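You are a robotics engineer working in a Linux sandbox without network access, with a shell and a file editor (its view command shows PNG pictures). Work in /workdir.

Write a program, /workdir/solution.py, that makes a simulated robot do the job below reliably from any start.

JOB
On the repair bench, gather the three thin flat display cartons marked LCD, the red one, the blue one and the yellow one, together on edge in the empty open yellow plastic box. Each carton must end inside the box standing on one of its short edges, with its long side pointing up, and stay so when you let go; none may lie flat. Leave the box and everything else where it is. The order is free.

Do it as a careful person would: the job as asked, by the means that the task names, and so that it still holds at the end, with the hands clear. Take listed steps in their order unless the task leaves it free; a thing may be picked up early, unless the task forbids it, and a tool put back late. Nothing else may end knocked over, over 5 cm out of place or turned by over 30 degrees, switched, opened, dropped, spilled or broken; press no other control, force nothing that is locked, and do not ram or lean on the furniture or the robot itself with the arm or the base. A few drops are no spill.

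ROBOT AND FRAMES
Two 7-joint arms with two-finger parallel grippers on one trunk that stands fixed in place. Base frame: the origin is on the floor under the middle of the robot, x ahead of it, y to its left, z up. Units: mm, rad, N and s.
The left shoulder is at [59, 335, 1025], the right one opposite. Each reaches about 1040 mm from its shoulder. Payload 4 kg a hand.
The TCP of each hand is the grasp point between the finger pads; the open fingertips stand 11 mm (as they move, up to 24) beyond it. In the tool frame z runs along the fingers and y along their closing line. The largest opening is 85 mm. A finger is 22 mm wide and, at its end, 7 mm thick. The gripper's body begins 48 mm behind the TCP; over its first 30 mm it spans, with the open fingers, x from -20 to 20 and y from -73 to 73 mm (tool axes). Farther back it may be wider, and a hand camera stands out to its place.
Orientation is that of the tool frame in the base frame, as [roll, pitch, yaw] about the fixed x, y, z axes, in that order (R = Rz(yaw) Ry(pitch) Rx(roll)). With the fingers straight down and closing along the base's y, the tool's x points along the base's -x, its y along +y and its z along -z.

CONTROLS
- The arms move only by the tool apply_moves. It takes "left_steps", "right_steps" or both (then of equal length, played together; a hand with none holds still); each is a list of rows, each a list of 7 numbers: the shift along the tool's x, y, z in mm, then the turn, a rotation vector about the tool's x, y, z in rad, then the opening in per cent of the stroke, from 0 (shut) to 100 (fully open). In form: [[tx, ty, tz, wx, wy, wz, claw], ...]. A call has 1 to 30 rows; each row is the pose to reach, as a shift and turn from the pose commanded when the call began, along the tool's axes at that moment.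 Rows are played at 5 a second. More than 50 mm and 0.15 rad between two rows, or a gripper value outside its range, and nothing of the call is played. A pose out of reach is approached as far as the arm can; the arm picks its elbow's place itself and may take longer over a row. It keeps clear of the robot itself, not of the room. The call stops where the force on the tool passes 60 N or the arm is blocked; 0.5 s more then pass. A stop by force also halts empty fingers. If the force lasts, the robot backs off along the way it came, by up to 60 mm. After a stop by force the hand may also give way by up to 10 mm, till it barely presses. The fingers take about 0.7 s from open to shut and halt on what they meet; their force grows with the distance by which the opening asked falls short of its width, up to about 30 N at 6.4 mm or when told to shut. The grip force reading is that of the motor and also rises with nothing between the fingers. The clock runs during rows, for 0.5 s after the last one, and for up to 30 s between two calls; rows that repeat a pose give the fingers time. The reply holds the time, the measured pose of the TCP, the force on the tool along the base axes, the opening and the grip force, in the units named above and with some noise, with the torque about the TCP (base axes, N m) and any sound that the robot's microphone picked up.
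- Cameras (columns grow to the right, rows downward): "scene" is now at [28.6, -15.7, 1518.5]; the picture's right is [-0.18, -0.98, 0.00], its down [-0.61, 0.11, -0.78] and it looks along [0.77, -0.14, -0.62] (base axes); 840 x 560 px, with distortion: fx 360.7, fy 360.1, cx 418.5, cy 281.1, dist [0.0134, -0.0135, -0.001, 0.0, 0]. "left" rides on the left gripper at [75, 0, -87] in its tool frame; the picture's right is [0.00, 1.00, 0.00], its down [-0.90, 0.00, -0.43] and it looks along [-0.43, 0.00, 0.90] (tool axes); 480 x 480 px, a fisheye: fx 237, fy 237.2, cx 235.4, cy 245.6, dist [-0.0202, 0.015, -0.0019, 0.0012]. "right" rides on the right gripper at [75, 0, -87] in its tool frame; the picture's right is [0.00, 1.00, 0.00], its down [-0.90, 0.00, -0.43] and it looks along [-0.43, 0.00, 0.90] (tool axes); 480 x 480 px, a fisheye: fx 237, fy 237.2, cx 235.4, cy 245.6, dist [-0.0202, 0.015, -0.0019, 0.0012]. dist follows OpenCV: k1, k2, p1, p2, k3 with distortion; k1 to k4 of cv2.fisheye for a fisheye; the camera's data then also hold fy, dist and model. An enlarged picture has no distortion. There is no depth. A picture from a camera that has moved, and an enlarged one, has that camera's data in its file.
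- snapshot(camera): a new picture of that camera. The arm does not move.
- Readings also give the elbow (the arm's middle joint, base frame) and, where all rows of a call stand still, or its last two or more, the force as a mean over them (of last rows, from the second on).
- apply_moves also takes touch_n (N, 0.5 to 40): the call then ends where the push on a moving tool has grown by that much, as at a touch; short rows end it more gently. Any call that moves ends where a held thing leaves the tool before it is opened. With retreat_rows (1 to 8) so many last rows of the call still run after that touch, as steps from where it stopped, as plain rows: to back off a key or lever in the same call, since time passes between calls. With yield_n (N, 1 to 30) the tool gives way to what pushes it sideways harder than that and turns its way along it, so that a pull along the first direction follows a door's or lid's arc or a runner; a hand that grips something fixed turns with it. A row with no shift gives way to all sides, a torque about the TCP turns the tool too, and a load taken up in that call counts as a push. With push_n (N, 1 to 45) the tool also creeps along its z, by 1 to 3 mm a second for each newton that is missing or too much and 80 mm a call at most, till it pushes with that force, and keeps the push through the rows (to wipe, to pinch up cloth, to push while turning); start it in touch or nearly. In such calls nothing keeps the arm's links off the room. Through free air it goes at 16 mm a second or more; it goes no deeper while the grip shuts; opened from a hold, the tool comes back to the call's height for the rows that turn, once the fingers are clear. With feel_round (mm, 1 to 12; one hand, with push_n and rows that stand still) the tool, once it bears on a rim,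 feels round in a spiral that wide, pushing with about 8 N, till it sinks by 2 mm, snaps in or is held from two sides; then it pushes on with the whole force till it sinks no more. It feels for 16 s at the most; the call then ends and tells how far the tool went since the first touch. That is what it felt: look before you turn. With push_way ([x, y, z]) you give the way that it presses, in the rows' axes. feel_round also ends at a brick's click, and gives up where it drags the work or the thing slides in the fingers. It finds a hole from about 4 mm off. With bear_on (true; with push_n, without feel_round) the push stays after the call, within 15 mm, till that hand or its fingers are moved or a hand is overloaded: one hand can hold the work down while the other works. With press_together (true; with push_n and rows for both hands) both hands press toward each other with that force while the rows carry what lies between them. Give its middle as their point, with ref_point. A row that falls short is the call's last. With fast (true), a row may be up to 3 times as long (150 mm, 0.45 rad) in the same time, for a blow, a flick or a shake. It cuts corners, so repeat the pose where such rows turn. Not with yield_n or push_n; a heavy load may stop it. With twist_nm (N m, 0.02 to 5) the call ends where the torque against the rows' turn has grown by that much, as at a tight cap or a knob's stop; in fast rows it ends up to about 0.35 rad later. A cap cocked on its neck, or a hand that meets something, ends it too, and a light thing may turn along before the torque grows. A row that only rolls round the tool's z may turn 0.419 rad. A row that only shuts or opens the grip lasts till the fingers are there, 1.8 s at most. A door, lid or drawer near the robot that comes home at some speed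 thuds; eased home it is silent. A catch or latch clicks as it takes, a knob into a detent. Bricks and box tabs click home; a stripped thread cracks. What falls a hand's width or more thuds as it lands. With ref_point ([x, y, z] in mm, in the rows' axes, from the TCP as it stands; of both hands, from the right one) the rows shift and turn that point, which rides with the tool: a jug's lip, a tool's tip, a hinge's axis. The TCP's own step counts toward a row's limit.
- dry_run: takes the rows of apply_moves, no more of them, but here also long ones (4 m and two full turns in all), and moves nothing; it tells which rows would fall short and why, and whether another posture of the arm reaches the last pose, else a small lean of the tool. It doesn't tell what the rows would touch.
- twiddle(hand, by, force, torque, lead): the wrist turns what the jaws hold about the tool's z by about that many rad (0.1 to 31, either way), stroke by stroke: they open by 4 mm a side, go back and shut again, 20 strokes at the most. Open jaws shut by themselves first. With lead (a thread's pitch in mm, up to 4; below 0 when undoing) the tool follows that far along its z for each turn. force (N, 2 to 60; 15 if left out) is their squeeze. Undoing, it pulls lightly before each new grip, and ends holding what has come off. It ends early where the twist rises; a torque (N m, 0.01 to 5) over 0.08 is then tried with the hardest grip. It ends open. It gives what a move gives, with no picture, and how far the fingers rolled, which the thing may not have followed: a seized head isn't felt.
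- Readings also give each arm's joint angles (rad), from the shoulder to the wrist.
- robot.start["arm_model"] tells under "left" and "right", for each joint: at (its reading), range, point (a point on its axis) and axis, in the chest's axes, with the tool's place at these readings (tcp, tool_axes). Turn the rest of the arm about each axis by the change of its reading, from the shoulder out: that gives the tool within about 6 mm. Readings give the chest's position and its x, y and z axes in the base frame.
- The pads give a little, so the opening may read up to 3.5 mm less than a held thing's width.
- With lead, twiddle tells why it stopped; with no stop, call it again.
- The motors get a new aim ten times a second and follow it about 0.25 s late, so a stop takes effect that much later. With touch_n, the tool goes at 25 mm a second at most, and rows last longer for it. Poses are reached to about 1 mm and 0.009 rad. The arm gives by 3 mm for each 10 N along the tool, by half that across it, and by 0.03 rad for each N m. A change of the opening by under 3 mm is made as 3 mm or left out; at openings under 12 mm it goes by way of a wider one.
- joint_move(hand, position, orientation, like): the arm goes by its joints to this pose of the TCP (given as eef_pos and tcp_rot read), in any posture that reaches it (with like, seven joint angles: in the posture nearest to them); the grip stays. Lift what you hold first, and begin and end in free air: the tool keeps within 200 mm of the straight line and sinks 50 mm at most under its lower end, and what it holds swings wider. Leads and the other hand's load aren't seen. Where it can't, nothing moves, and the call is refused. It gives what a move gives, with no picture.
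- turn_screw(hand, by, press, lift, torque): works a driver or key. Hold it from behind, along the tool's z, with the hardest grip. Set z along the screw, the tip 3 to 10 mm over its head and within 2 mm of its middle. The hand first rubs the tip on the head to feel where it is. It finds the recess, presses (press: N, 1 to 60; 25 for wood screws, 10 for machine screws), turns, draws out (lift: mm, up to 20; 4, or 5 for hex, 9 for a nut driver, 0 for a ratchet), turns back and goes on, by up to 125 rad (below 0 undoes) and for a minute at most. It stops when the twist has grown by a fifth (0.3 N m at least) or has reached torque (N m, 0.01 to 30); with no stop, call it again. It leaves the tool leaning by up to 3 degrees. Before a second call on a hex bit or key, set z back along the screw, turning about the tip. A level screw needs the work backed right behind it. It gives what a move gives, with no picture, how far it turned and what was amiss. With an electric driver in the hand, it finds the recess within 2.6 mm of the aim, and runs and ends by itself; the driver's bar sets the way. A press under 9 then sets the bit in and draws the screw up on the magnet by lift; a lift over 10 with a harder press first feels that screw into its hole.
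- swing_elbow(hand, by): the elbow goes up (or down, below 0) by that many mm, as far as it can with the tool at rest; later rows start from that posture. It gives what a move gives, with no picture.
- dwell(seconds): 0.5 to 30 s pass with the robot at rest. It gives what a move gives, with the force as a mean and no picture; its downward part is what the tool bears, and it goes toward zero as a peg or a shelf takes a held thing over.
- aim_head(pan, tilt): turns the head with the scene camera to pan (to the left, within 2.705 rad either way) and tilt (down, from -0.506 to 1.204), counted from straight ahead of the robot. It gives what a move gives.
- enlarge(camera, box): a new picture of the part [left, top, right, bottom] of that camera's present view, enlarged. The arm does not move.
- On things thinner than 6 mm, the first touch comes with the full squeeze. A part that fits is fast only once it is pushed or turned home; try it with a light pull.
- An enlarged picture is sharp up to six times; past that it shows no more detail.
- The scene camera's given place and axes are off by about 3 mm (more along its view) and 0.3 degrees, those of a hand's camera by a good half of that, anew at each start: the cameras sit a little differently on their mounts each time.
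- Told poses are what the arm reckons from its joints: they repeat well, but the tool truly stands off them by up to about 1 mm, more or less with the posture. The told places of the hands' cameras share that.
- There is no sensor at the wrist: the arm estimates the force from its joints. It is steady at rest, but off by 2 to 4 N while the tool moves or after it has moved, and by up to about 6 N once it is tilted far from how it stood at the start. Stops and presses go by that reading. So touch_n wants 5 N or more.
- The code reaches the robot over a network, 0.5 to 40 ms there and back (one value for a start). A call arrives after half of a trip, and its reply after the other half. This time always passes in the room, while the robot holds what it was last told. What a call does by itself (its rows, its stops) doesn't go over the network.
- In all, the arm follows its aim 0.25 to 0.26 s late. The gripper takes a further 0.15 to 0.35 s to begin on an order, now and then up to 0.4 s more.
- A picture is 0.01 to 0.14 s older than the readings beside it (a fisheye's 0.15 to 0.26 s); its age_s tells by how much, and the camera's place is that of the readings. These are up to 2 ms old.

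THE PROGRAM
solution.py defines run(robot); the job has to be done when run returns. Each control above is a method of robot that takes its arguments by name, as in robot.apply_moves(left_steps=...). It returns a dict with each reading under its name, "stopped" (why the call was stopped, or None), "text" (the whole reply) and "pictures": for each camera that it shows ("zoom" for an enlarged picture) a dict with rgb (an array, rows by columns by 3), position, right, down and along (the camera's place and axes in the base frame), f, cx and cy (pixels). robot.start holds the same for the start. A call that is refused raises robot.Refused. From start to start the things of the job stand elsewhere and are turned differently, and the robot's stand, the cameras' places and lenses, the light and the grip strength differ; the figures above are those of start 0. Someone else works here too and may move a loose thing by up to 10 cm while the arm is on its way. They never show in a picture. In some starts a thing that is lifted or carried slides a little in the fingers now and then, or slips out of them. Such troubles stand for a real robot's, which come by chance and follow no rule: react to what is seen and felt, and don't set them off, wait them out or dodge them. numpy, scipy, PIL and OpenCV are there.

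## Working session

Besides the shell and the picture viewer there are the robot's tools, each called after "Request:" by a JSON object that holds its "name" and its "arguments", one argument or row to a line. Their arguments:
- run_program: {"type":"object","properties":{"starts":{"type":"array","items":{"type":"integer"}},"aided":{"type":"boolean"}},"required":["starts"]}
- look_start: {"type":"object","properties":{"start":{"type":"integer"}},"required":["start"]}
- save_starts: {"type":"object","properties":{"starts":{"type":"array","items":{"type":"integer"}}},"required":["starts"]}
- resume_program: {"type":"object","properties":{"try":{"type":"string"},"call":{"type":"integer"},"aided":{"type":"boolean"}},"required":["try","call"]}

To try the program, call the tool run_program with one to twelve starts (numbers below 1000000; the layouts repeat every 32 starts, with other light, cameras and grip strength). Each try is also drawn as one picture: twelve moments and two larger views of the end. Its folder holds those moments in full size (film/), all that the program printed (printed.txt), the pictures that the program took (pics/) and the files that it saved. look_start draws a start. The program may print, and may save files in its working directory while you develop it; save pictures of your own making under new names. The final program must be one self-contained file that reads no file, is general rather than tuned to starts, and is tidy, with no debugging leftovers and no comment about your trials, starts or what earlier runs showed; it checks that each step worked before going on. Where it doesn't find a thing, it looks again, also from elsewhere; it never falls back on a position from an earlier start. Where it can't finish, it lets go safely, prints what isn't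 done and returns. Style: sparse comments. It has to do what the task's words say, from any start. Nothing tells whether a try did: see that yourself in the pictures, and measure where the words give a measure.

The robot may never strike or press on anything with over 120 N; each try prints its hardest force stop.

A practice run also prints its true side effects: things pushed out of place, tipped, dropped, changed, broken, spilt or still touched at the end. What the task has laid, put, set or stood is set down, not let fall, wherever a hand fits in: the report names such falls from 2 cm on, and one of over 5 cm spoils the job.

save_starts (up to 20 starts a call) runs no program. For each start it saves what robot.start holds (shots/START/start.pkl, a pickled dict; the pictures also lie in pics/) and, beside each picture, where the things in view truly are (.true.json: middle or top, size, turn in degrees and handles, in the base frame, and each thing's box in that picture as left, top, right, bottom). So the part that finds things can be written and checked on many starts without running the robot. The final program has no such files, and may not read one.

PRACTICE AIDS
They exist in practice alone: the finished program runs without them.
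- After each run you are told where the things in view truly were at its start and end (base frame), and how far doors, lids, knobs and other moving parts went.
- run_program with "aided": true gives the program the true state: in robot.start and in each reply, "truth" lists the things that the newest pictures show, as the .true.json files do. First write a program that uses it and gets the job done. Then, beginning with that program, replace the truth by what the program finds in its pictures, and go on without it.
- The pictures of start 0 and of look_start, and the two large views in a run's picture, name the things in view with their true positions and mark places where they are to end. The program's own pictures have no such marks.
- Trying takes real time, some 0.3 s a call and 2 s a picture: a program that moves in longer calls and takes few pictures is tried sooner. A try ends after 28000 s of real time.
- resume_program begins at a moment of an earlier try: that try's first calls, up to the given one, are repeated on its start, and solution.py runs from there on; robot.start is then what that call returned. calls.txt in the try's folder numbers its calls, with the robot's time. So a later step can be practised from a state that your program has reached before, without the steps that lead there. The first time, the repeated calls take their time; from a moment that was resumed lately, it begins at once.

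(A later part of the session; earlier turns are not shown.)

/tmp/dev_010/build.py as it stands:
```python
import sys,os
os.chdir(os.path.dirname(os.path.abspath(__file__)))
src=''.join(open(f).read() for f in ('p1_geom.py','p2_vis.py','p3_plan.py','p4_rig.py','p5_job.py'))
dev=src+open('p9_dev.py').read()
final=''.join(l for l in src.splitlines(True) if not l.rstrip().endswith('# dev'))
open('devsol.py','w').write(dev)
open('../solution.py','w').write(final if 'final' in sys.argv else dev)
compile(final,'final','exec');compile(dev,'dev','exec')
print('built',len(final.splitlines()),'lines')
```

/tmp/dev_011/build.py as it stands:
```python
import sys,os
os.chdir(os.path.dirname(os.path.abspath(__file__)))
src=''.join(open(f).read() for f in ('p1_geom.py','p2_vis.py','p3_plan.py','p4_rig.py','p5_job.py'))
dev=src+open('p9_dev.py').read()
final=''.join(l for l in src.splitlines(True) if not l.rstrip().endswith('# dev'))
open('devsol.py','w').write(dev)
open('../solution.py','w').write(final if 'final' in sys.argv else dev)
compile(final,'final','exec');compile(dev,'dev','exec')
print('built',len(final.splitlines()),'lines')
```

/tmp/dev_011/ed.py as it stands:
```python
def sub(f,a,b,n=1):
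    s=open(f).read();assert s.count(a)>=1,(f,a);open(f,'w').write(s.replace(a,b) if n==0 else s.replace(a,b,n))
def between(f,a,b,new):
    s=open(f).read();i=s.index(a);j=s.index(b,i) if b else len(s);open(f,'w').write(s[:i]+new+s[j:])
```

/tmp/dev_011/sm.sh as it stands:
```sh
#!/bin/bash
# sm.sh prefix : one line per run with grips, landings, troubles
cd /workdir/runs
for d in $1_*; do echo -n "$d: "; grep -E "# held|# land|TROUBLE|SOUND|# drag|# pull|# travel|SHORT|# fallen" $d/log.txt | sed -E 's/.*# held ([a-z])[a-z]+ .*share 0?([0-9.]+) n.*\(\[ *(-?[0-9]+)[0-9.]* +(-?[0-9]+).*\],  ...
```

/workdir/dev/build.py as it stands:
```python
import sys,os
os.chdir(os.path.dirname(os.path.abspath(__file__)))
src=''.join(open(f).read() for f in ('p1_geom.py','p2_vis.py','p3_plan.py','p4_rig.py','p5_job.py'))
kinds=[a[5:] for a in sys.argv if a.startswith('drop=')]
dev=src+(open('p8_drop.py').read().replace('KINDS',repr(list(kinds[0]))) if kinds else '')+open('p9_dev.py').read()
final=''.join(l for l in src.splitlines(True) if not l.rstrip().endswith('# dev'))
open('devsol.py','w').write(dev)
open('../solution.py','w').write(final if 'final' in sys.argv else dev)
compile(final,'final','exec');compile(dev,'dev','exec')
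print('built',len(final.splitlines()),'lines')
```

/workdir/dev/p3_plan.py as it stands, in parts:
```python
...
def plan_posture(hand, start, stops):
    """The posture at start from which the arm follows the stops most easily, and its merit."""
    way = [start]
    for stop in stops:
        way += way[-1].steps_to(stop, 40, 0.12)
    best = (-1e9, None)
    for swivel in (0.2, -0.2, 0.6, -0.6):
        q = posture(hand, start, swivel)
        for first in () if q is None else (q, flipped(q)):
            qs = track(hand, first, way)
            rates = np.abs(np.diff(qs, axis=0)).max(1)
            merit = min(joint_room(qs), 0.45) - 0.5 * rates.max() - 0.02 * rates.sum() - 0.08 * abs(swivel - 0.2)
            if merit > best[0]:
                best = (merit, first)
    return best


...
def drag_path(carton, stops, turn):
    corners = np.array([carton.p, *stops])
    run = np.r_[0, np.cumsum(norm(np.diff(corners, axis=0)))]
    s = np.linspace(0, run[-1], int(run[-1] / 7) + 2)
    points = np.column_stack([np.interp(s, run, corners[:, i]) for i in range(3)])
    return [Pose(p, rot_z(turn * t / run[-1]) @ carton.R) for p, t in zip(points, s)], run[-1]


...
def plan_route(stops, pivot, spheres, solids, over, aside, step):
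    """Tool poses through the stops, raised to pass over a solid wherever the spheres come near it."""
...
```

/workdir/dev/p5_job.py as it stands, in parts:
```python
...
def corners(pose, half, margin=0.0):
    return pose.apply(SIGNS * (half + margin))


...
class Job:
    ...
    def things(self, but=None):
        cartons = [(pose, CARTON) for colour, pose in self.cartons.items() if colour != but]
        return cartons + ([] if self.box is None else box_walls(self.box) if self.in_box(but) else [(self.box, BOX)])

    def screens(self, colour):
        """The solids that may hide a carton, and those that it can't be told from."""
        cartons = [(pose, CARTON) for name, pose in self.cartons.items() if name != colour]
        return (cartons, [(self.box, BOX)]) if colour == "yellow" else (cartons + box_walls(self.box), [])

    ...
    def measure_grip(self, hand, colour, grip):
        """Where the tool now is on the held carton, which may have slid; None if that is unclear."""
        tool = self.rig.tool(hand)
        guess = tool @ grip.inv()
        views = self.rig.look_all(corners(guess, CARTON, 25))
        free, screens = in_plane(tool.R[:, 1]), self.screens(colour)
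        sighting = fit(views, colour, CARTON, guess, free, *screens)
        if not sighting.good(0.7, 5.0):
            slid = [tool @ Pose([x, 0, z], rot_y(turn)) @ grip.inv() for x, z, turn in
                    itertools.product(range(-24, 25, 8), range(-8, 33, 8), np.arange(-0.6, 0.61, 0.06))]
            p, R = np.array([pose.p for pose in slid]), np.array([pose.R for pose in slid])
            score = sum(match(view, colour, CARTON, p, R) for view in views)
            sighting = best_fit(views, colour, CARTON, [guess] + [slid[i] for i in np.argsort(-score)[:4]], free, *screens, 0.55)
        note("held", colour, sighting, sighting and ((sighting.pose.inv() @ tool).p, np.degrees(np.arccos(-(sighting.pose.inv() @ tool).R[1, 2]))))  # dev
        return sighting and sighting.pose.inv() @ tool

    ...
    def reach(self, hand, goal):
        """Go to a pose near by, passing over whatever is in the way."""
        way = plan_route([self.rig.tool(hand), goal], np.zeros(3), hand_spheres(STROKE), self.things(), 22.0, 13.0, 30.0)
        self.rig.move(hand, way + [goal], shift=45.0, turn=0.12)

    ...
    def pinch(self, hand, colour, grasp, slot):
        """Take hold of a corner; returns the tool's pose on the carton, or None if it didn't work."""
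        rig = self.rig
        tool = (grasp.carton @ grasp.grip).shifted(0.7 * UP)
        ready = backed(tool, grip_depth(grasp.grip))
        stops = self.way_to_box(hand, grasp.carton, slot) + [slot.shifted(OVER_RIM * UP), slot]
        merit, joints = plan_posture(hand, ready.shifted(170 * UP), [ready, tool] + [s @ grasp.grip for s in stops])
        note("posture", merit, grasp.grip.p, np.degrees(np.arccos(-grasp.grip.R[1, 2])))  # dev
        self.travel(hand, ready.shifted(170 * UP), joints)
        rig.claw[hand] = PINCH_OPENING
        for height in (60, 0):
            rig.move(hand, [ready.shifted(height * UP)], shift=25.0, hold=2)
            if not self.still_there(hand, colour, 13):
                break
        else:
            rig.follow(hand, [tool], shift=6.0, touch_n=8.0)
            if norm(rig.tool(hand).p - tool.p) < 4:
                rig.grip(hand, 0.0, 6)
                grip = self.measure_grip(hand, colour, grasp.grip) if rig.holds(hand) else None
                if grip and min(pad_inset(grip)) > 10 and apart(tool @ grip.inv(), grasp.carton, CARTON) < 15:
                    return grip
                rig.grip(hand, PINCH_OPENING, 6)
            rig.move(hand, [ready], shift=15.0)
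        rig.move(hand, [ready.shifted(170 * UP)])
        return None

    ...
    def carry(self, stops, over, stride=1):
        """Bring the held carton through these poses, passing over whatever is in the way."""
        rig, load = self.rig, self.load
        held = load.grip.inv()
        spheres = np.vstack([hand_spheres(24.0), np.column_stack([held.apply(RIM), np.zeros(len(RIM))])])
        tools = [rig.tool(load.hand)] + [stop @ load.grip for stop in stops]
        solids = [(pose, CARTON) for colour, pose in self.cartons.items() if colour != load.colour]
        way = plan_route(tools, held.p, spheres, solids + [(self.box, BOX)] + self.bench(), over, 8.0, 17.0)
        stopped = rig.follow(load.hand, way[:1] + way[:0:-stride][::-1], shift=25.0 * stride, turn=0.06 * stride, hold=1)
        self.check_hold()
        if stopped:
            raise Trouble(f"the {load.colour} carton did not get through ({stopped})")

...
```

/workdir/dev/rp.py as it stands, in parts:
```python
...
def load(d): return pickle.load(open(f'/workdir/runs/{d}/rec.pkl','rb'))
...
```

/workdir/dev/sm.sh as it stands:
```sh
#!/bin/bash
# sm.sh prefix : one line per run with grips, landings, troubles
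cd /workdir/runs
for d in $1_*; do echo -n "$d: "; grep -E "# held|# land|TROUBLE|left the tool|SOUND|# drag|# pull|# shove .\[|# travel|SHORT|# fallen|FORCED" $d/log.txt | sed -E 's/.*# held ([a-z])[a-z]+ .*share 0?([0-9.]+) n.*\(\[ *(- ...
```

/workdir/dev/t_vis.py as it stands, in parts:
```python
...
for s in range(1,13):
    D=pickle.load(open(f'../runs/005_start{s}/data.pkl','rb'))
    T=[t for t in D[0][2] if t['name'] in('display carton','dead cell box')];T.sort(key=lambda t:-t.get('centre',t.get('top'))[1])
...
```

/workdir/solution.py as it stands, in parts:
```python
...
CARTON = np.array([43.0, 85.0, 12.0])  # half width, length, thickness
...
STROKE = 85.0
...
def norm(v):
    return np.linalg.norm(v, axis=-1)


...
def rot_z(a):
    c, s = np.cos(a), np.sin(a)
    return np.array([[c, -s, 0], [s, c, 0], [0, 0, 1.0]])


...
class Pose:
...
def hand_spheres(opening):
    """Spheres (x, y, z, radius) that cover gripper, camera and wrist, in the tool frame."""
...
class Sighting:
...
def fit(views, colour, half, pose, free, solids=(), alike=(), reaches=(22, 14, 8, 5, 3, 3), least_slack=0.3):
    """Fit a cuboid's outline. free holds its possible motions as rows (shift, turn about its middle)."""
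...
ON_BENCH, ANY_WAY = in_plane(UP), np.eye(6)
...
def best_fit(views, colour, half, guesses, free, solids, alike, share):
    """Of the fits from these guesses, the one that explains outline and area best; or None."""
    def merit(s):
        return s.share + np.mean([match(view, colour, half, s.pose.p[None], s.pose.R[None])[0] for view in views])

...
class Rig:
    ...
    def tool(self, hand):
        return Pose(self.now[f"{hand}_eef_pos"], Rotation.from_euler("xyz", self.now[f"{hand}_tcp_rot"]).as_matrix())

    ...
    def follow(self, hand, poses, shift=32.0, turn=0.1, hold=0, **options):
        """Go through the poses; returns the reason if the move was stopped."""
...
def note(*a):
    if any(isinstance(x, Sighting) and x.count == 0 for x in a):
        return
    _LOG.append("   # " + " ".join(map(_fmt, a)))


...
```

Request:
{"name": "run_program", "arguments": {
  "starts": [33,45,46,47,48,49,50,51,52,53],
  "aided": true
}}

```text
start 33: the program crashed; ended at 0 s after 0 calls; force stops 0; side effects: none; picture: runs/016_start33/film.png
truly, at the start (base frame, mm): display carton middle [780.0, 200.0, 812.0], turned -90.0 degrees; dead cell box top [762.0, 8.0, 804.0], turned -98.0 degrees; display carton middle [799.0, -277.0, 812.0], turned 39.0 degrees; display carton middle [839.0, 344.0, 812.0], turned 57.0 degrees; used-battery box middle [762.0, 8.0, 835.0], turned -98.0 degrees
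truly, at the end (base frame, mm): display carton middle [780.0, 200.0, 812.0], turned -90.0 degrees; dead cell box top [762.0, 8.0, 804.0], turned -98.0 degrees; display carton middle [799.0, -277.0, 812.0], turned 39.0 degrees; display carton middle [839.0, 344.0, 812.0], turned 57.0 degrees; used-battery box middle [762.0, 8.0, 835.0], turned -98.0 degrees
Traceback (most recent call last):
  File "solution.py", line 1570, in <module>
    _['A'] = ['A']
    ^
NameError: name '_' is not defined

start 45: the program crashed; ended at 0 s after 0 calls; force stops 0; side effects: none; picture: runs/016_start45/film.png
truly, at the start (base frame, mm): display carton middle [955.0, 201.0, 812.0], turned 175.0 degrees; dead cell box top [903.0, -69.0, 804.0], turned 162.0 degrees; display carton middle [946.0, -306.0, 812.0], turned -8.0 degrees; display carton middle [816.0, 406.0, 812.0], turned 38.0 degrees
truly, at the end (base frame, mm): display carton middle [955.0, 201.0, 812.0], turned 175.0 degrees; dead cell box top [903.0, -69.0, 804.0], turned 162.0 degrees; display carton middle [946.0, -306.0, 812.0], turned -8.0 degrees; display carton middle [816.0, 406.0, 812.0], turned 38.0 degrees
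Traceback (most recent call last):
  File "solution.py", line 1570, in <module>
    _['A'] = ['A']
    ^
NameError: name '_' is not defined

start 46: the program crashed; ended at 0 s after 0 calls; force stops 0; side effects: none; picture: runs/016_start46/film.png
truly, at the start (base frame, mm): display carton middle [905.0, 88.0, 812.0], turned 99.0 degrees; dead cell box top [844.0, -111.0, 804.0], turned 126.0 degrees; display carton middle [864.0, -437.0, 812.0], turned 134.0 degrees; display carton middle [850.0, 265.0, 812.0], turned 18.0 degrees
truly, at the end (base frame, mm): display carton middle [905.0, 88.0, 812.0], turned 99.0 degrees; dead cell box top [844.0, -111.0, 804.0], turned 126.0 degrees; display carton middle [864.0, -437.0, 812.0], turned 134.0 degrees; display carton middle [850.0, 265.0, 812.0], turned 18.0 degrees
Traceback (most recent call last):
  File "solution.py", line 1570, in <module>
    _['A'] = ['A']
    ^
NameError: name '_' is not defined

start 47: the program crashed; ended at 0 s after 0 calls; force stops 0; side effects: none; picture: runs/016_start47/film.png
truly, at the start (base frame, mm): display carton middle [730.0, 136.0, 812.0], turned -10.0 degrees; dead cell box top [816.0, -84.0, 804.0], turned -100.0 degrees; display carton middle [773.0, -347.0, 812.0], turned -83.0 degrees; display carton middle [731.0, 381.0, 812.0], turned -9.0 degrees; used-battery box middle [816.0, -84.0, 835.0], turned -100.0 degrees
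truly, at the end (base frame, mm): display carton middle [730.0, 136.0, 812.0], turned -10.0 degrees; dead cell box top [816.0, -84.0, 804.0], turned -100.0 degrees; display carton middle [773.0, -347.0, 812.0], turned -83.0 degrees; display carton middle [731.0, 381.0, 812.0], turned -9.0 degrees; used-battery box middle [816.0, -84.0, 835.0], turned -100.0 degrees
Traceback (most recent call last):
  File "solution.py", line 1570, in <module>
    _['A'] = ['A']
    ^
NameError: name '_' is not defined

start 48: the program crashed; ended at 0 s after 0 calls; force stops 0; side effects: none; picture: runs/016_start48/film.png
truly, at the start (base frame, mm): display carton middle [738.0, 169.0, 812.0], turned -95.0 degrees; dead cell box top [727.0, -27.0, 804.0], turned 167.0 degrees; display carton middle [755.0, -274.0, 812.0], turned -86.0 degrees; display carton middle [797.0, 325.0, 812.0], turned -121.0 degrees; used-battery box middle [727.0, -27.0, 835.0], turned 167.0 degrees
truly, at the end (base frame, mm): display carton middle [738.0, 169.0, 812.0], turned -95.0 degrees; dead cell box top [727.0, -27.0, 804.0], turned 167.0 degrees; display carton middle [755.0, -274.0, 812.0], turned -86.0 degrees; display carton middle [797.0, 325.0, 812.0], turned -121.0 degrees; used-battery box middle [727.0, -27.0, 835.0], turned 167.0 degrees
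Traceback (most recent call last):
  File "solution.py", line 1570, in <module>
    _['A'] = ['A']
    ^
NameError: name '_' is not defined

start 49: the program crashed; ended at 0 s after 0 calls; force stops 0; side effects: none; picture: runs/016_start49/film.png
truly, at the start (base frame, mm): display carton middle [837.0, 135.0, 812.0], turned 44.0 degrees; dead cell box top [820.0, -77.0, 804.0], turned 4.0 degrees; display carton middle [953.0, -412.0, 812.0], turned -93.0 degrees; display carton middle [818.0, 424.0, 812.0], turned -125.0 degrees; used-battery box middle [820.0, -77.0, 835.0], turned 4.0 degrees
truly, at the end (base frame, mm): display carton middle [837.0, 135.0, 812.0], turned 44.0 degrees; dead cell box top [820.0, -77.0, 804.0], turned 4.0 degrees; display carton middle [953.0, -412.0, 812.0], turned -93.0 degrees; display carton middle [818.0, 424.0, 812.0], turned -125.0 degrees; used-battery box middle [820.0, -77.0, 835.0], turned 4.0 degrees
Traceback (most recent call last):
  File "solution.py", line 1570, in <module>
    _['A'] = ['A']
    ^
NameError: name '_' is not defined

start 50: the program crashed; ended at 0 s after 0 calls; force stops 0; side effects: none; picture: runs/016_start50/film.png
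truly, at the start (base frame, mm): display carton middle [761.0, 122.0, 812.0], turned 48.0 degrees; dead cell box top [807.0, -89.0, 804.0], turned -177.0 degrees; display carton middle [807.0, -390.0, 812.0], turned -27.0 degrees; display carton middle [718.0, 366.0, 812.0], turned -20.0 degrees; used-battery box middle [807.0, -89.0, 835.0], turned -177.0 degrees
truly, at the end (base frame, mm): display carton middle [761.0, 122.0, 812.0], turned 48.0 degrees; dead cell box top [807.0, -89.0, 804.0], turned -177.0 degrees; display carton middle [807.0, -390.0, 812.0], turned -27.0 degrees; display carton middle [718.0, 366.0, 812.0], turned -20.0 degrees; used-battery box middle [807.0, -89.0, 835.0], turned -177.0 degrees
Traceback (most recent call last):
  File "solution.py", line 1570, in <module>
    _['A'] = ['A']
    ^
NameError: name '_' is not defined

start 51: the program crashed; ended at 0 s after 0 calls; force stops 0; side effects: none; picture: runs/016_start51/film.png
truly, at the start (base frame, mm): display carton middle [885.0, 246.0, 812.0], turned -87.0 degrees; dead cell box top [820.0, -52.0, 804.0], turned -158.0 degrees; display carton middle [853.0, -435.0, 812.0], turned -117.0 degrees; display carton middle [834.0, 392.0, 812.0], turned -64.0 degrees
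truly, at the end (base frame, mm): display carton middle [885.0, 246.0, 812.0], turned -87.0 degrees; dead cell box top [820.0, -52.0, 804.0], turned -158.0 degrees; display carton middle [853.0, -435.0, 812.0], turned -117.0 degrees; display carton middle [834.0, 392.0, 812.0], turned -64.0 degrees
Traceback (most recent call last):
  File "solution.py", line 1570, in <module>
    _['A'] = ['A']
    ^
NameError: name '_' is not defined

start 52: the program crashed; ended at 0 s after 0 calls; force stops 0; side effects: none; picture: runs/016_start52/film.png
truly, at the start (base frame, mm): display carton middle [830.0, 150.0, 812.0], turned -90.0 degrees; dead cell box top [828.0, -25.0, 804.0], turned -176.0 degrees; display carton middle [779.0, -290.0, 812.0], turned -63.0 degrees; display carton middle [852.0, 421.0, 812.0], turned -123.0 degrees; used-battery box middle [828.0, -25.0, 835.0], turned -176.0 degrees
truly, at the end (base frame, mm): display carton middle [830.0, 150.0, 812.0], turned -90.0 degrees; dead cell box top [828.0, -25.0, 804.0], turned -176.0 degrees; display carton middle [779.0, -290.0, 812.0], turned -63.0 degrees; display carton middle [852.0, 421.0, 812.0], turned -123.0 degrees; used-battery box middle [828.0, -25.0, 835.0], turned -176.0 degrees
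Traceback (most recent call last):
  File "solution.py", line 1570, in <module>
    _['A'] = ['A']
    ^
NameError: name '_' is not defined

start 53: the program crashed; ended at 0 s after 0 calls; force stops 0; side effects: none; picture: runs/016_start53/film.png
truly, at the start (base frame, mm): display carton middle [817.0, 160.0, 812.0], turned 82.0 degrees; dead cell box top [824.0, -55.0, 804.0], turned 1.0 degrees; display carton middle [777.0, -248.0, 812.0], turned -97.0 degrees; display carton middle [836.0, 447.0, 812.0], turned -55.0 degrees; used-battery box middle [824.0, -55.0, 835.0], turned 1.0 degrees
truly, at the end (base frame, mm): display carton middle [817.0, 160.0, 812.0], turned 82.0 degrees; dead cell box top [824.0, -55.0, 804.0], turned 1.0 degrees; display carton middle [777.0, -248.0, 812.0], turned -97.0 degrees; display carton middle [836.0, 447.0, 812.0], turned -55.0 degrees; used-battery box middle [824.0, -55.0, 835.0], turned 1.0 degrees
Traceback (most recent call last):
  File "solution.py", line 1570, in <module>
    _['A'] = ['A']
    ^
NameError: name '_' is not defined
```

```bash
cd /workdir; sed -i '/^_KINDS = KINDS/d' dev/p8_drop.py; python3 dev/build.py drop=A; python3 -c "import solution; print('ok')"
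```

```text
built 1545 lines
ok
```

Request:
{"name": "run_program", "arguments": {
  "starts": [33,45,46,47,48,49,50,51,52,53],
  "aided": true
}}

```text
start 33: the program ran to its end; ended at 409 s after 266 calls; force stops 0; side effects: none; picture: runs/017_start33/film.png
truly, at the start (base frame, mm): display carton middle [780.0, 200.0, 812.0], turned -90.0 degrees; dead cell box top [762.0, 8.0, 804.0], turned -98.0 degrees; display carton middle [799.0, -277.0, 812.0], turned 39.0 degrees; display carton middle [839.0, 344.0, 812.0], turned 57.0 degrees; used-battery box middle [762.0, 8.0, 835.0], turned -98.0 degrees
truly, at the end (base frame, mm): display carton middle [779.0, 6.0, 889.0], turned -7.0 degrees; dead cell box top [762.0, 8.0, 804.0], turned -98.0 degrees; display carton middle [721.0, -29.0, 889.0], turned -7.0 degrees; display carton middle [732.0, 59.0, 889.0], turned -7.0 degrees
truly, parts that move: tool drawer slides from 0 (shut) to 340 (open) mm: 0 at the start, 0 to 0 on the way, 0 at the end; tare key slides from 0 (shut) to 2 (open) mm: -0 at the start, -0 to -0 on the way, -0 at the end; right cupboard door turns from 0 (shut) to 100 (open) degrees: 0 at the start, 0 to 0 on the way, 0 at the end; left cupboard door turns from 0 (shut) to 100 (open) degrees: 0 at the start, 0 to 0 on the way, 0 at the end; display drawer slides from 0 (shut) to 340 (open) mm: 0 at the start, 0 to 0 on the way, 0 at the end
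Looking again: the blue carton has slipped out.
All three cartons stand in the box.
calls 266 real 543 s

start 45: the program ran to its end; ended at 369 s after 247 calls; force stops 0; side effects: none; picture: runs/017_start45/film.png
truly, at the start (base frame, mm): display carton middle [955.0, 201.0, 812.0], turned 175.0 degrees; dead cell box top [903.0, -69.0, 804.0], turned 162.0 degrees; display carton middle [946.0, -306.0, 812.0], turned -8.0 degrees; display carton middle [816.0, 406.0, 812.0], turned 38.0 degrees
truly, at the end (base frame, mm): display carton middle [904.0, -68.0, 889.0], turned 159.0 degrees; display carton middle [897.0, -133.0, 889.0], turned -18.0 degrees; display carton middle [909.0, -5.0, 889.0], turned -24.0 degrees
truly, parts that move: left cupboard door turns from 0 (shut) to 100 (open) degrees: 0 at the start, 0 to 0 on the way, 0 at the end; right cupboard door turns from 0 (shut) to 100 (open) degrees: 0 at the start, 0 to 0 on the way, 0 at the end; tool drawer slides from 0 (shut) to 340 (open) mm: 0 at the start, 0 to 0 on the way, 0 at the end; display drawer slides from 0 (shut) to 340 (open) mm: 0 at the start, 0 to 0 on the way, 0 at the end
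forced lean 1 68 0.26
Looking again: the red carton has slipped out.
All three cartons stand in the box.
calls 247 real 463 s

start 46: the program ran to its end; ended at 405 s after 253 calls; force stops 0; side effects: none; picture: runs/017_start46/film.png
truly, at the start (base frame, mm): display carton middle [905.0, 88.0, 812.0], turned 99.0 degrees; dead cell box top [844.0, -111.0, 804.0], turned 126.0 degrees; display carton middle [864.0, -437.0, 812.0], turned 134.0 degrees; display carton middle [850.0, 265.0, 812.0], turned 18.0 degrees
truly, at the end (base frame, mm): display carton middle [876.0, -117.0, 889.0], turned 173.0 degrees; dead cell box top [844.0, -111.0, 804.0], turned 126.0 degrees; display carton middle [819.0, -155.0, 889.0], turned 162.0 degrees; display carton middle [871.0, -65.0, 889.0], turned -18.0 degrees
truly, parts that move: tool drawer slides from 0 (shut) to 340 (open) mm: 0 at the start, 0 to 0 on the way, 0 at the end; tare key slides from 0 (shut) to 2 (open) mm: -0 at the start, -0 to -0 on the way, -0 at the end; right cupboard door turns from 0 (shut) to 100 (open) degrees: 0 at the start, 0 to 0 on the way, 0 at the end; display drawer slides from 0 (shut) to 340 (open) mm: 0 at the start, 0 to 0 on the way, 0 at the end
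forced lean 2 70 -0.07
Looking again: the yellow carton has slipped out.
All three cartons stand in the box.
calls 253 real 498 s

start 47: the program ran to its end; ended at 541 s after 360 calls; force stops 0; side effects: none; picture: runs/017_start47/film.png
truly, at the start (base frame, mm): display carton middle [730.0, 136.0, 812.0], turned -10.0 degrees; dead cell box top [816.0, -84.0, 804.0], turned -100.0 degrees; display carton middle [773.0, -347.0, 812.0], turned -83.0 degrees; display carton middle [731.0, 381.0, 812.0], turned -9.0 degrees; used-battery box middle [816.0, -84.0, 835.0], turned -100.0 degrees
truly, at the end (base frame, mm): display carton middle [838.0, -89.0, 889.0], turned 169.0 degrees; dead cell box top [816.0, -86.0, 804.0], turned -100.0 degrees; display carton middle [774.0, -123.0, 889.0], turned -11.0 degrees; display carton middle [789.0, -37.0, 889.0], turned -7.0 degrees
truly, parts that move: tool drawer slides from 0 (shut) to 340 (open) mm: 0 at the start, 0 to 0 on the way, 0 at the end; left cupboard door turns from 0 (shut) to 100 (open) degrees: 0 at the start, 0 to 0 on the way, 0 at the end; display drawer slides from 0 (shut) to 340 (open) mm: 0 at the start, 0 to 0 on the way, 0 at the end; multimeter dial turns from 0 (shut) to 60 (open) degrees: 0 at the start, 0 to 0 on the way, 0 at the end
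Looking again: the red carton has slipped out.
forced lean 1 56 0.13
Looking again: the red carton has slipped out.
Looking again: the red carton has slipped out.
All three cartons stand in the box.
calls 360 real 632 s

start 48: the program ran to its end; ended at 396 s after 262 calls; force stops 0; side effects: none; picture: runs/017_start48/film.png
truly, at the start (base frame, mm): display carton middle [738.0, 169.0, 812.0], turned -95.0 degrees; dead cell box top [727.0, -27.0, 804.0], turned 167.0 degrees; display carton middle [755.0, -274.0, 812.0], turned -86.0 degrees; display carton middle [797.0, 325.0, 812.0], turned -121.0 degrees; used-battery box middle [727.0, -27.0, 835.0], turned 167.0 degrees
truly, at the end (base frame, mm): display carton middle [736.0, -27.0, 889.0], turned 166.0 degrees; display carton middle [696.0, -86.0, 889.0], turned -14.0 degrees; display carton middle [729.0, 41.0, 889.0], turned 166.0 degrees
truly, parts that move: tool drawer slides from 0 (shut) to 340 (open) mm: 0 at the start, 0 to 0 on the way, 0 at the end; left cupboard door turns from 0 (shut) to 100 (open) degrees: 0 at the start, 0 to 0 on the way, 0 at the end; display drawer slides from 0 (shut) to 340 (open) mm: 0 at the start, 0 to 0 on the way, 0 at the end
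forced lean 0 36 -0.20
Looking again: the red carton has slipped out.
All three cartons stand in the box.
calls 262 real 487 s

start 49: the program ran to its end; ended at 384 s after 255 calls; force stops 0; side effects: none; picture: runs/017_start49/film.png
truly, at the start (base frame, mm): display carton middle [837.0, 135.0, 812.0], turned 44.0 degrees; dead cell box top [820.0, -77.0, 804.0], turned 4.0 degrees; display carton middle [953.0, -412.0, 812.0], turned -93.0 degrees; display carton middle [818.0, 424.0, 812.0], turned -125.0 degrees; used-battery box middle [820.0, -77.0, 835.0], turned 4.0 degrees
truly, at the end (base frame, mm): display carton middle [825.0, -78.0, 889.0], turned 4.0 degrees; display carton middle [808.0, -143.0, 889.0], turned -176.0 degrees; display carton middle [798.0, -15.0, 889.0], turned -177.0 degrees
truly, parts that move: tool drawer slides from 0 (shut) to 340 (open) mm: 0 at the start, 0 to 0 on the way, 0 at the end; tare key slides from 0 (shut) to 2 (open) mm: -0 at the start, -0 to -0 on the way, -0 at the end; right cupboard door turns from 0 (shut) to 100 (open) degrees: 0 at the start, 0 to 0 on the way, 0 at the end; left cupboard door turns from 0 (shut) to 100 (open) degrees: 0 at the start, 0 to 0 on the way, 0 at the end; display drawer slides from 0 (shut) to 340 (open) mm: 0 at the start, 0 to 0 on the way, 0 at the end; multimeter dial turns from 0 (shut) to 60 (open) degrees: 0 at the start, 0 to 0 on the way, 0 at the end
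forced lean 2 69 -0.09
Looking again: the yellow carton has slipped out.
All three cartons stand in the box.
calls 255 real 485 s

start 50: the program ran to its end; ended at 424 s after 286 calls; force stops 0; side effects: none; picture: runs/017_start50/film.png
truly, at the start (base frame, mm): display carton middle [761.0, 122.0, 812.0], turned 48.0 degrees; dead cell box top [807.0, -89.0, 804.0], turned -177.0 degrees; display carton middle [807.0, -390.0, 812.0], turned -27.0 degrees; display carton middle [718.0, 366.0, 812.0], turned -20.0 degrees; used-battery box middle [807.0, -89.0, 835.0], turned -177.0 degrees
truly, at the end (base frame, mm): display carton middle [819.0, -86.0, 889.0], turned 4.0 degrees; dead cell box top [807.0, -89.0, 804.0], turned -177.0 degrees; display carton middle [793.0, -154.0, 889.0], turned 3.0 degrees; display carton middle [789.0, -25.0, 889.0], turned 0.0 degrees
truly, parts that move: tool drawer slides from 0 (shut) to 340 (open) mm: 0 at the start, 0 to 0 on the way, 0 at the end; tare key slides from 0 (shut) to 2 (open) mm: -0 at the start, -0 to -0 on the way, -0 at the end; left cupboard door turns from 0 (shut) to 100 (open) degrees: 0 at the start, 0 to 0 on the way, 0 at the end; right cupboard door turns from 0 (shut) to 100 (open) degrees: 0 at the start, 0 to 0 on the way, 0 at the end; display drawer slides from 0 (shut) to 340 (open) mm: 0 at the start, 0 to 0 on the way, 0 at the end; multimeter dial turns from 0 (shut) to 60 (open) degrees: 0 at the start, 0 to 0 on the way, 0 at the end
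forced lean 1 32 -0.28
Looking again: the blue carton has slipped out.
All three cartons stand in the box.
calls 286 real 526 s

start 51: the program ran to its end; ended at 420 s after 262 calls; force stops 0; side effects: none; picture: runs/017_start51/film.png
truly, at the start (base frame, mm): display carton middle [885.0, 246.0, 812.0], turned -87.0 degrees; dead cell box top [820.0, -52.0, 804.0], turned -158.0 degrees; display carton middle [853.0, -435.0, 812.0], turned -117.0 degrees; display carton middle [834.0, 392.0, 812.0], turned -64.0 degrees
truly, at the end (base frame, mm): display carton middle [829.0, -47.0, 889.0], turned 17.0 degrees; dead cell box top [820.0, -52.0, 804.0], turned -158.0 degrees; display carton middle [831.0, -116.0, 889.0], turned -159.0 degrees; display carton middle [781.0, 3.0, 889.0], turned 21.0 degrees
truly, parts that move: tool drawer slides from 0 (shut) to 340 (open) mm: 0 at the start, 0 to 0 on the way, 0 at the end; tare key slides from 0 (shut) to 2 (open) mm: -0 at the start, -0 to -0 on the way, -0 at the end; right cupboard door turns from 0 (shut) to 100 (open) degrees: 0 at the start, 0 to 0 on the way, 0 at the end; left cupboard door turns from 0 (shut) to 100 (open) degrees: 0 at the start, 0 to 0 on the way, 0 at the end; multimeter dial turns from 0 (shut) to 60 (open) degrees: 0 at the start, 0 to 0 on the way, 0 at the end; display drawer slides from 0 (shut) to 340 (open) mm: 0 at the start, 0 to 0 on the way, 0 at the end
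forced lean 0 86 0.10
Looking again: the red carton has slipped out.
All three cartons stand in the box.
calls 262 real 513 s

start 52: the program ran to its end; ended at 395 s after 255 calls; force stops 0; side effects: none; picture: runs/017_start52/film.png
truly, at the start (base frame, mm): display carton middle [830.0, 150.0, 812.0], turned -90.0 degrees; dead cell box top [828.0, -25.0, 804.0], turned -176.0 degrees; display carton middle [779.0, -290.0, 812.0], turned -63.0 degrees; display carton middle [852.0, 421.0, 812.0], turned -123.0 degrees; used-battery box middle [828.0, -25.0, 835.0], turned -176.0 degrees
truly, at the end (base frame, mm): display carton middle [836.0, -26.0, 889.0], turned 4.0 degrees; dead cell box top [828.0, -28.0, 804.0], turned -176.0 degrees; display carton middle [817.0, -93.0, 889.0], turned 3.0 degrees; display carton middle [811.0, 34.0, 889.0], turned 177.0 degrees
truly, parts that move: tool drawer slides from 0 (shut) to 340 (open) mm: 0 at the start, 0 to 0 on the way, 0 at the end; left cupboard door turns from 0 (shut) to 100 (open) degrees: 0 at the start, 0 to 0 on the way, 0 at the end; multimeter dial turns from 0 (shut) to 60 (open) degrees: 0 at the start, 0 to 0 on the way, 0 at the end; display drawer slides from 0 (shut) to 340 (open) mm: 0 at the start, 0 to 0 on the way, 0 at the end
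forced lean 0 87 -0.04
Looking again: the red carton has slipped out.
All three cartons stand in the box.
calls 255 real 485 s

start 53: the program ran to its end; ended at 425 s after 281 calls; force stops 0; side effects: none; picture: runs/017_start53/film.png
truly, at the start (base frame, mm): display carton middle [817.0, 160.0, 812.0], turned 82.0 degrees; dead cell box top [824.0, -55.0, 804.0], turned 1.0 degrees; display carton middle [777.0, -248.0, 812.0], turned -97.0 degrees; display carton middle [836.0, 447.0, 812.0], turned -55.0 degrees; used-battery box middle [824.0, -55.0, 835.0], turned 1.0 degrees
truly, at the end (base frame, mm): display carton middle [826.0, -52.0, 889.0], turned -3.0 degrees; dead cell box top [824.0, -56.0, 804.0], turned 1.0 degrees; display carton middle [839.0, -113.0, 889.0], turned 177.0 degrees; display carton middle [808.0, 8.0, 889.0], turned 0.0 degrees
truly, parts that move: left cupboard door turns from 0 (shut) to 100 (open) degrees: 0 at the start, 0 to 0 on the way, 0 at the end; tare key slides from 0 (shut) to 2 (open) mm: -0 at the start, -0 to -0 on the way, -0 at the end; tool drawer slides from 0 (shut) to 340 (open) mm: 0 at the start, 0 to 0 on the way, 0 at the end; multimeter dial turns from 0 (shut) to 60 (open) degrees: 0 at the start, 0 to 0 on the way, 0 at the end; display drawer slides from 0 (shut) to 340 (open) mm: 0 at the start, 0 to 0 on the way, 0 at the end
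forced lean 2 78 0.15
Looking again: the yellow carton has slipped out.
All three cartons stand in the box.
calls 281 real 527 s
```

```bash
cd /workdir/dev; ./sm.sh 017 | sed -E 's/ ?[ryb][01]?\.[0-9]+\[[^]]*\]//g; s/TROUBLE the//g' | grep .; grep -c "# rival" ../runs/014_*/log.txt ../runs/017_*/log.txt | tr '\n' ' ' | sed 's/..\/runs\///g; s/\/log.txt//g'
```

```text
017_start33: D L-3.58 D D OUT[ 714.2 -284.2  915.9]  blue carton has slipped out Fb(up2,0,.88) D D L-2.29 Fb(up2,0,.86) D L-0.65 
017_start45: D D L-1.24 D FORCED 1 67.96 0.26  red carton has slipped out Fr(up2,0,.90) D L-0.79 D L-2.01 
017_start46: D L-0.48 D L-1.19 D FORCED 2 69.76 -0.07  yellow carton has slipped out Fy(up2,0,.95) D L-0.39 
017_start47: D D OUT[ 805.1   58.  1064.5]  red carton has slipped out Fr(up0,0,.98) Fr(up0,0,1.00) FORCED 1 56.00 0.13  red carton has slipped out Fr(up2,27,.87) Fr(up2,28,.92) shove ([791.2 -38.3 904.8] yaw -26.7 up2 tilt 25.0, [800.6   D D OUT[ 808.5   56.8 1060.8]  red carton has slipped out Fr(up1,0,.85) Fr(up1,0,.88) L-0.30 D L-0.37 D D D L-1.16 
017_start48: D D FORCED 0 35.67 -0.20  red carton has slipped out Fr(up2,0,.92) D L-1.58 D L-2.70 D L-1.57 
017_start49: D L-3.47 D L-0.48 D FORCED 2 68.57 -0.09  yellow carton has slipped out Fy(up2,24,.94) Fy(up2,23,1.00) shove ([855.7  -8.  904.4] yaw -23.0 up2 tilt 35.0, [852.8   D L-3.37 
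017_start50: D L4.69 D OUT[ 692.4 -352.4  864.9] FORCED 1 32.06 -0.28  blue carton has slipped out T(41.03, 944.86) 60.00 1027.57 Fb(up2,27,.90) Fb(up2,27,.92) shove ([ 757.9 -153.7  904.8] yaw 14.2 up2 tilt 25.0, [ 760. Dnone P D D OUT[ 691.1 -551.6  871.4] L0.86 D L-0.22 
017_start51: D D FORCED 0 86.38 0.10  red carton has slipped out Fr(up2,0,.88) D D L-0.73 D L-0.41 D L-1.13 
017_start52: D FORCED 0 87.25 -0.04  red carton has slipped out Fr(up2,24,.81) Fr(up2,24,.89) shove ([799.9  39.8 904.8] yaw -21.4 up2 tilt 25.0, [796.5   D OUT[743.  159.5 869.2] D L-1.30 D L-1.97 D L-1.29 
017_start53: D D L0.17 D L0.86 D FORCED 2 77.64 0.15  yellow carton has slipped out Fy(up2,25,.87) Fy(up2,25,.96) shove ([804.4   8.2 904.8] yaw -23.4 up2 tilt 25.0, [803.7   D D OUT[732.7 238.3 878.4] D L0.39 
014_start2:0 014_start32:0 014_start33:0 014_start35:1 014_start36:0 014_start37:0 014_start38:1 014_start39:0 014_start41:0 014_start42:0 014_start43:1 014_start44:0 017_start33:0 017_start45:0 017_start46:0 017_start47:0 017_start48:1 017_start49:0 017_start50:0 017_start51:0 017_start52:0 017_start53:0 
```

```bash
cd /workdir; python3 dev/build.py final; python3 -m pyflakes solution.py 2>&1 | head; awk 'length>120{print FILENAME": "FNR": "length}' solution.py; python3 - <<'E'
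import ast,re,collections
src=open('solution.py').read();t=ast.parse(src)
names=collections.Counter(re.findall(r'[A-Za-z_]\w*',src))
for n in ast.walk(t):
    if isinstance(n,(ast.FunctionDef,ast.ClassDef)) and names[n.name]<2: print('unused def',n.name)
    if isinstance(n,ast.Name) and isinstance(n.ctx,ast.Store) and names[n.id]<2: print('unused',n.id)
    if isinstance(n,ast.Attribute) and isinstance(n.ctx,ast.Store) and len(re.findall(r'\.'+n.attr+r'\b',src))<2: print('unused attr',n.attr)
for f in ast.walk(t):
    if isinstance(f,ast.FunctionDef):
        st={n.id for n in ast.walk(f) if isinstance(n,ast.Name) and isinstance(n.ctx,ast.Store)}|{a.arg for a in f.args.args}
        ld={n.id for n in ast.walk(f) if isinstance(n,ast.Name) and isinstance(n.ctx,ast.Load)}
        if st-ld-{'_','self'}: print(f.name,st-ld)
E
grep -n "#" solution.py | grep -v -- "-----"; grep -n "note\|truth\|open(" solution.py
```

```text
built 1545 lines
python3.13: No module named pyflakes
solution.py: 1257: 129
solution.py: 1264: 121
solution.py: 1363: 121
unused def __matmul__
pinch {'merit'}
16:CARTON = np.array([43.0, 85.0, 12.0])  # half width, length, thickness
19:FREE_STRIP = 285.0  # depth of the bench in front of the tools and the mat
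308:            m[binary_erosion(binary_fill_holes(m > 0.4), iterations=2)] = 1  # print and labels
345:        if half is BOX:  # its upright edges are rounded, and a label covers one end
421:            # each camera may sit a little off its told place, and blur may widen an outline
545:REST_ON_BENCH = 25.0  # how far inside the edge the middle of an overhanging carton stays
546:TURN_PER_MM = 0.0055  # the fastest turn that a carton follows under the widest fingers
548:INSETS = ((21, 35), (21, 30), (20, 24), (17, 18))  # of the pads' middle from a carton's corner
781:        useless = abs(way @ carton.R[:, 2]) < 0.9 if k == 0 else way @ normal > 0.2  # the fingers skid down a slope
851:            # a carton should not have to pass over one that stands already
1023:    # ---- what is known of the bench
1085:    # ---- looking
1173:            while known < len(self.cartons):  # one that is found may explain why another is partly hidden
1180:        # a carton that was last over the box may lie hidden in it, and must be kept clear of
1198:            # the close look also tells how far off the head camera's told place is
1260:    # ---- moving the empty hand
1291:    # ---- handling a carton
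```

```bash
cd /workdir/dev; cat > /tmp/e.py <<'E'
exec(open('ed.py').read())
f='p5_job.py'
sub(f,'''            sighting = best_fit(views, colour, CARTON, [guess] + [slid[i] for i in np.argsort(-score)[:4]], free, *screens, 0.55)
''','''            guesses = [guess] + [slid[i] for i in np.argsort(-score)[:4]]
            sighting = best_fit(views, colour, CARTON, guesses, free, *screens, 0.55)
''')
sub(f,'''        way = plan_route([self.rig.tool(hand), goal], np.zeros(3), hand_spheres(STROKE), self.things(), 22.0, 13.0, 30.0)
''','''        ends = [self.rig.tool(hand), goal]
        way = plan_route(ends, np.zeros(3), hand_spheres(STROKE), self.things(), 22.0, 13.0, 30.0)
''')
sub(f,'''        stopped = rig.follow(load.hand, way[:1] + way[:0:-stride][::-1], shift=25.0 * stride, turn=0.06 * stride, hold=1)
''','''        way = way[:1] + way[:0:-stride][::-1]
        stopped = rig.follow(load.hand, way, shift=25.0 * stride, turn=0.06 * stride, hold=1)
''')
sub(f,'merit, joints = plan_posture(','joints = plan_posture(')
sub(f,'note("posture", merit, grasp','note("posture", grasp')
sub('p3_plan.py','''follows the stops most easily, and its merit."""''','''follows the stops most easily."""''')
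sub('p3_plan.py','''                best = (merit, first)
    return best
''','''                best = (merit, first)
    return best[1]
''')
sub('p3_plan.py','''    corners = np.array([carton.p, *stops])
    run = np.r_[0, np.cumsum(norm(np.diff(corners, axis=0)))]
    s = np.linspace(0, run[-1], int(run[-1] / 7) + 2)
    points = np.column_stack([np.interp(s, run, corners[:, i]) for i in range(3)])
    return [Pose(p, rot_z(turn * t / run[-1]) @ carton.R) for p, t in zip(points, s)], run[-1]
''','''    bends = np.array([carton.p, *stops])
    gone = np.r_[0, np.cumsum(norm(np.diff(bends, axis=0)))]
    s = np.linspace(0, gone[-1], int(gone[-1] / 7) + 2)
    points = np.column_stack([np.interp(s, gone, bends[:, i]) for i in range(3)])
    return [Pose(p, rot_z(turn * t / gone[-1]) @ carton.R) for p, t in zip(points, s)], gone[-1]
''')
E
python3 /tmp/e.py; grep -n "plan_posture" *.py | grep -v devsol; cd ..; python3 dev/build.py final; awk 'length>120{print FILENAME": "FNR": "length}' solution.py; python3 -c "import solution; print('ok')"; sed -n 1155,1205p solution.py; tail -25 solution.py
```

```text
p3_plan.py:121:def plan_posture(hand, start, stops):
p5_job.py:347:        joints = plan_posture(hand, ready.shifted(170 * UP), [ready, tool] + [s @ grasp.grip for s in stops])
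built 1548 lines
ok
                self.cartons[colour] = sighting.pose

    def survey(self):
        """Find the edge, the box and the cartons."""
        for hand in SIDE:
            self.park(hand)
        if self.rig.head is None:
            self.rig.aim_head()
        self.check_stood()
        box_seen = False
        for view in self.outlooks():
            self.edge = self.edge or find_edge(view, Pose([720, 0, BENCH_Z], FLAT), 160)
            box_seen = box_seen or (self.edge is not None and self.find_box(view))
            if view.name == "scene":
                self.overview = view
            if self.box is None:
                continue
            known = -1
            while known < len(self.cartons):  # one that is found may explain why another is partly hidden
                known = len(self.cartons)
                for colour in COLOURS:
                    if colour not in self.cartons:
                        self.find_anew(view, colour)
            if len(self.cartons) == len(COLOURS):
                break
        # a carton that was last over the box may lie hidden in it, and must be kept clear of
        self.unseen = {c for c, pose in self.last_seen.items() if c not in self.cartons and over_box(pose.p, self.box)}
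        self.cartons.update({colour: self.last_seen[colour] for colour in self.unseen})
        if self.box is None:
            raise Trouble("the box is not to be seen")
        self.clutter = find_clutter(self.overview, self.edge, self.things())

    def refit(self, view, colour):
        sighting = fit([view], colour, CARTON, self.cartons[colour], ON_BENCH, *self.screens(colour))
        return sighting

    def inspect_box(self, hand):
        self.travel(hand, plan_outlook(hand, self.box.p, self.things(), 310))
        view = self.rig.look(hand, corners(self.box, BOX, 40))
        guesses = [self.box] + [self.box @ Pose([x, y, 0], rot_z(np.pi / 2)) for x in (-20, 20) for y in (-20, 20)]
        sighting = best_fit([view], "yellow", BOX, guesses, ON_BENCH, *self.box_screens(), 0.6)
        if sighting and sighting.good(0.6, 3.0):
            self.box, self.box_measured = sighting.pose, True
            # the close look also tells how far off the head camera's told place is
            afar = fit([self.overview], "yellow", BOX, self.box, ON_BENCH, *self.box_screens())
            if afar.good(0.7, 4.0) and apart(afar.pose, self.box, BOX) < 25:
                self.rig.head_error += self.box.p - afar.pose.p

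    def inspect(self, hand, colour):
        """Measure a carton, its neighbours and the edge in front of it from close by."""
        for attempt in range(4):
            if tool.p[2] < 1040:
                rig.follow(hand, [backed(tool, 70), backed(tool, 70).shifted((1040 - tool.p[2]) * UP)], shift=20.0)


class Load:
    """A carton in a hand; grip is the tool's pose in the carton's frame."""

    def __init__(self, hand, colour, grip):
        self.hand, self.colour, self.grip = hand, colour, grip


def run(robot):
    job = Job(robot)
    for rounds_left in range(18, 0, -1):
        try:
            job.let_go()
            job.survey()
            todo = [colour for colour in job.cartons if not job.done(colour) and job.tries[colour] < 4]
            if not todo or rounds_left <= 2:
                break
            job.stow(min(todo, key=job.urgency))
        except (Trouble, ValueError) as why:
            print(f"Looking again: {why}.")
    left = [colour for colour in COLOURS if not job.done(colour) or colour in job.unseen]
    print(f"Not seen standing in the box: {', '.join(left)}." if left else "All three cartons stand in the box.")
```

```bash
cd /workdir/dev; python3 - <<'E'
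exec(open('ed.py').read())
sub('p5_job.py','''        sighting = fit([view], colour, CARTON, self.cartons[colour], ON_BENCH, *self.screens(colour))
        note("refit", view.name, colour, sighting)  # dev
        return sighting
''','''        return fit([view], colour, CARTON, self.cartons[colour], ON_BENCH, *self.screens(colour))
''')
E
cd ..; python3 dev/build.py final; python3 -c "import solution; print('ok')"; md5sum solution.py
```

```text
built 1547 lines
ok
3f05371d4f80522b978f1d2a5ccdaf14  solution.py
```

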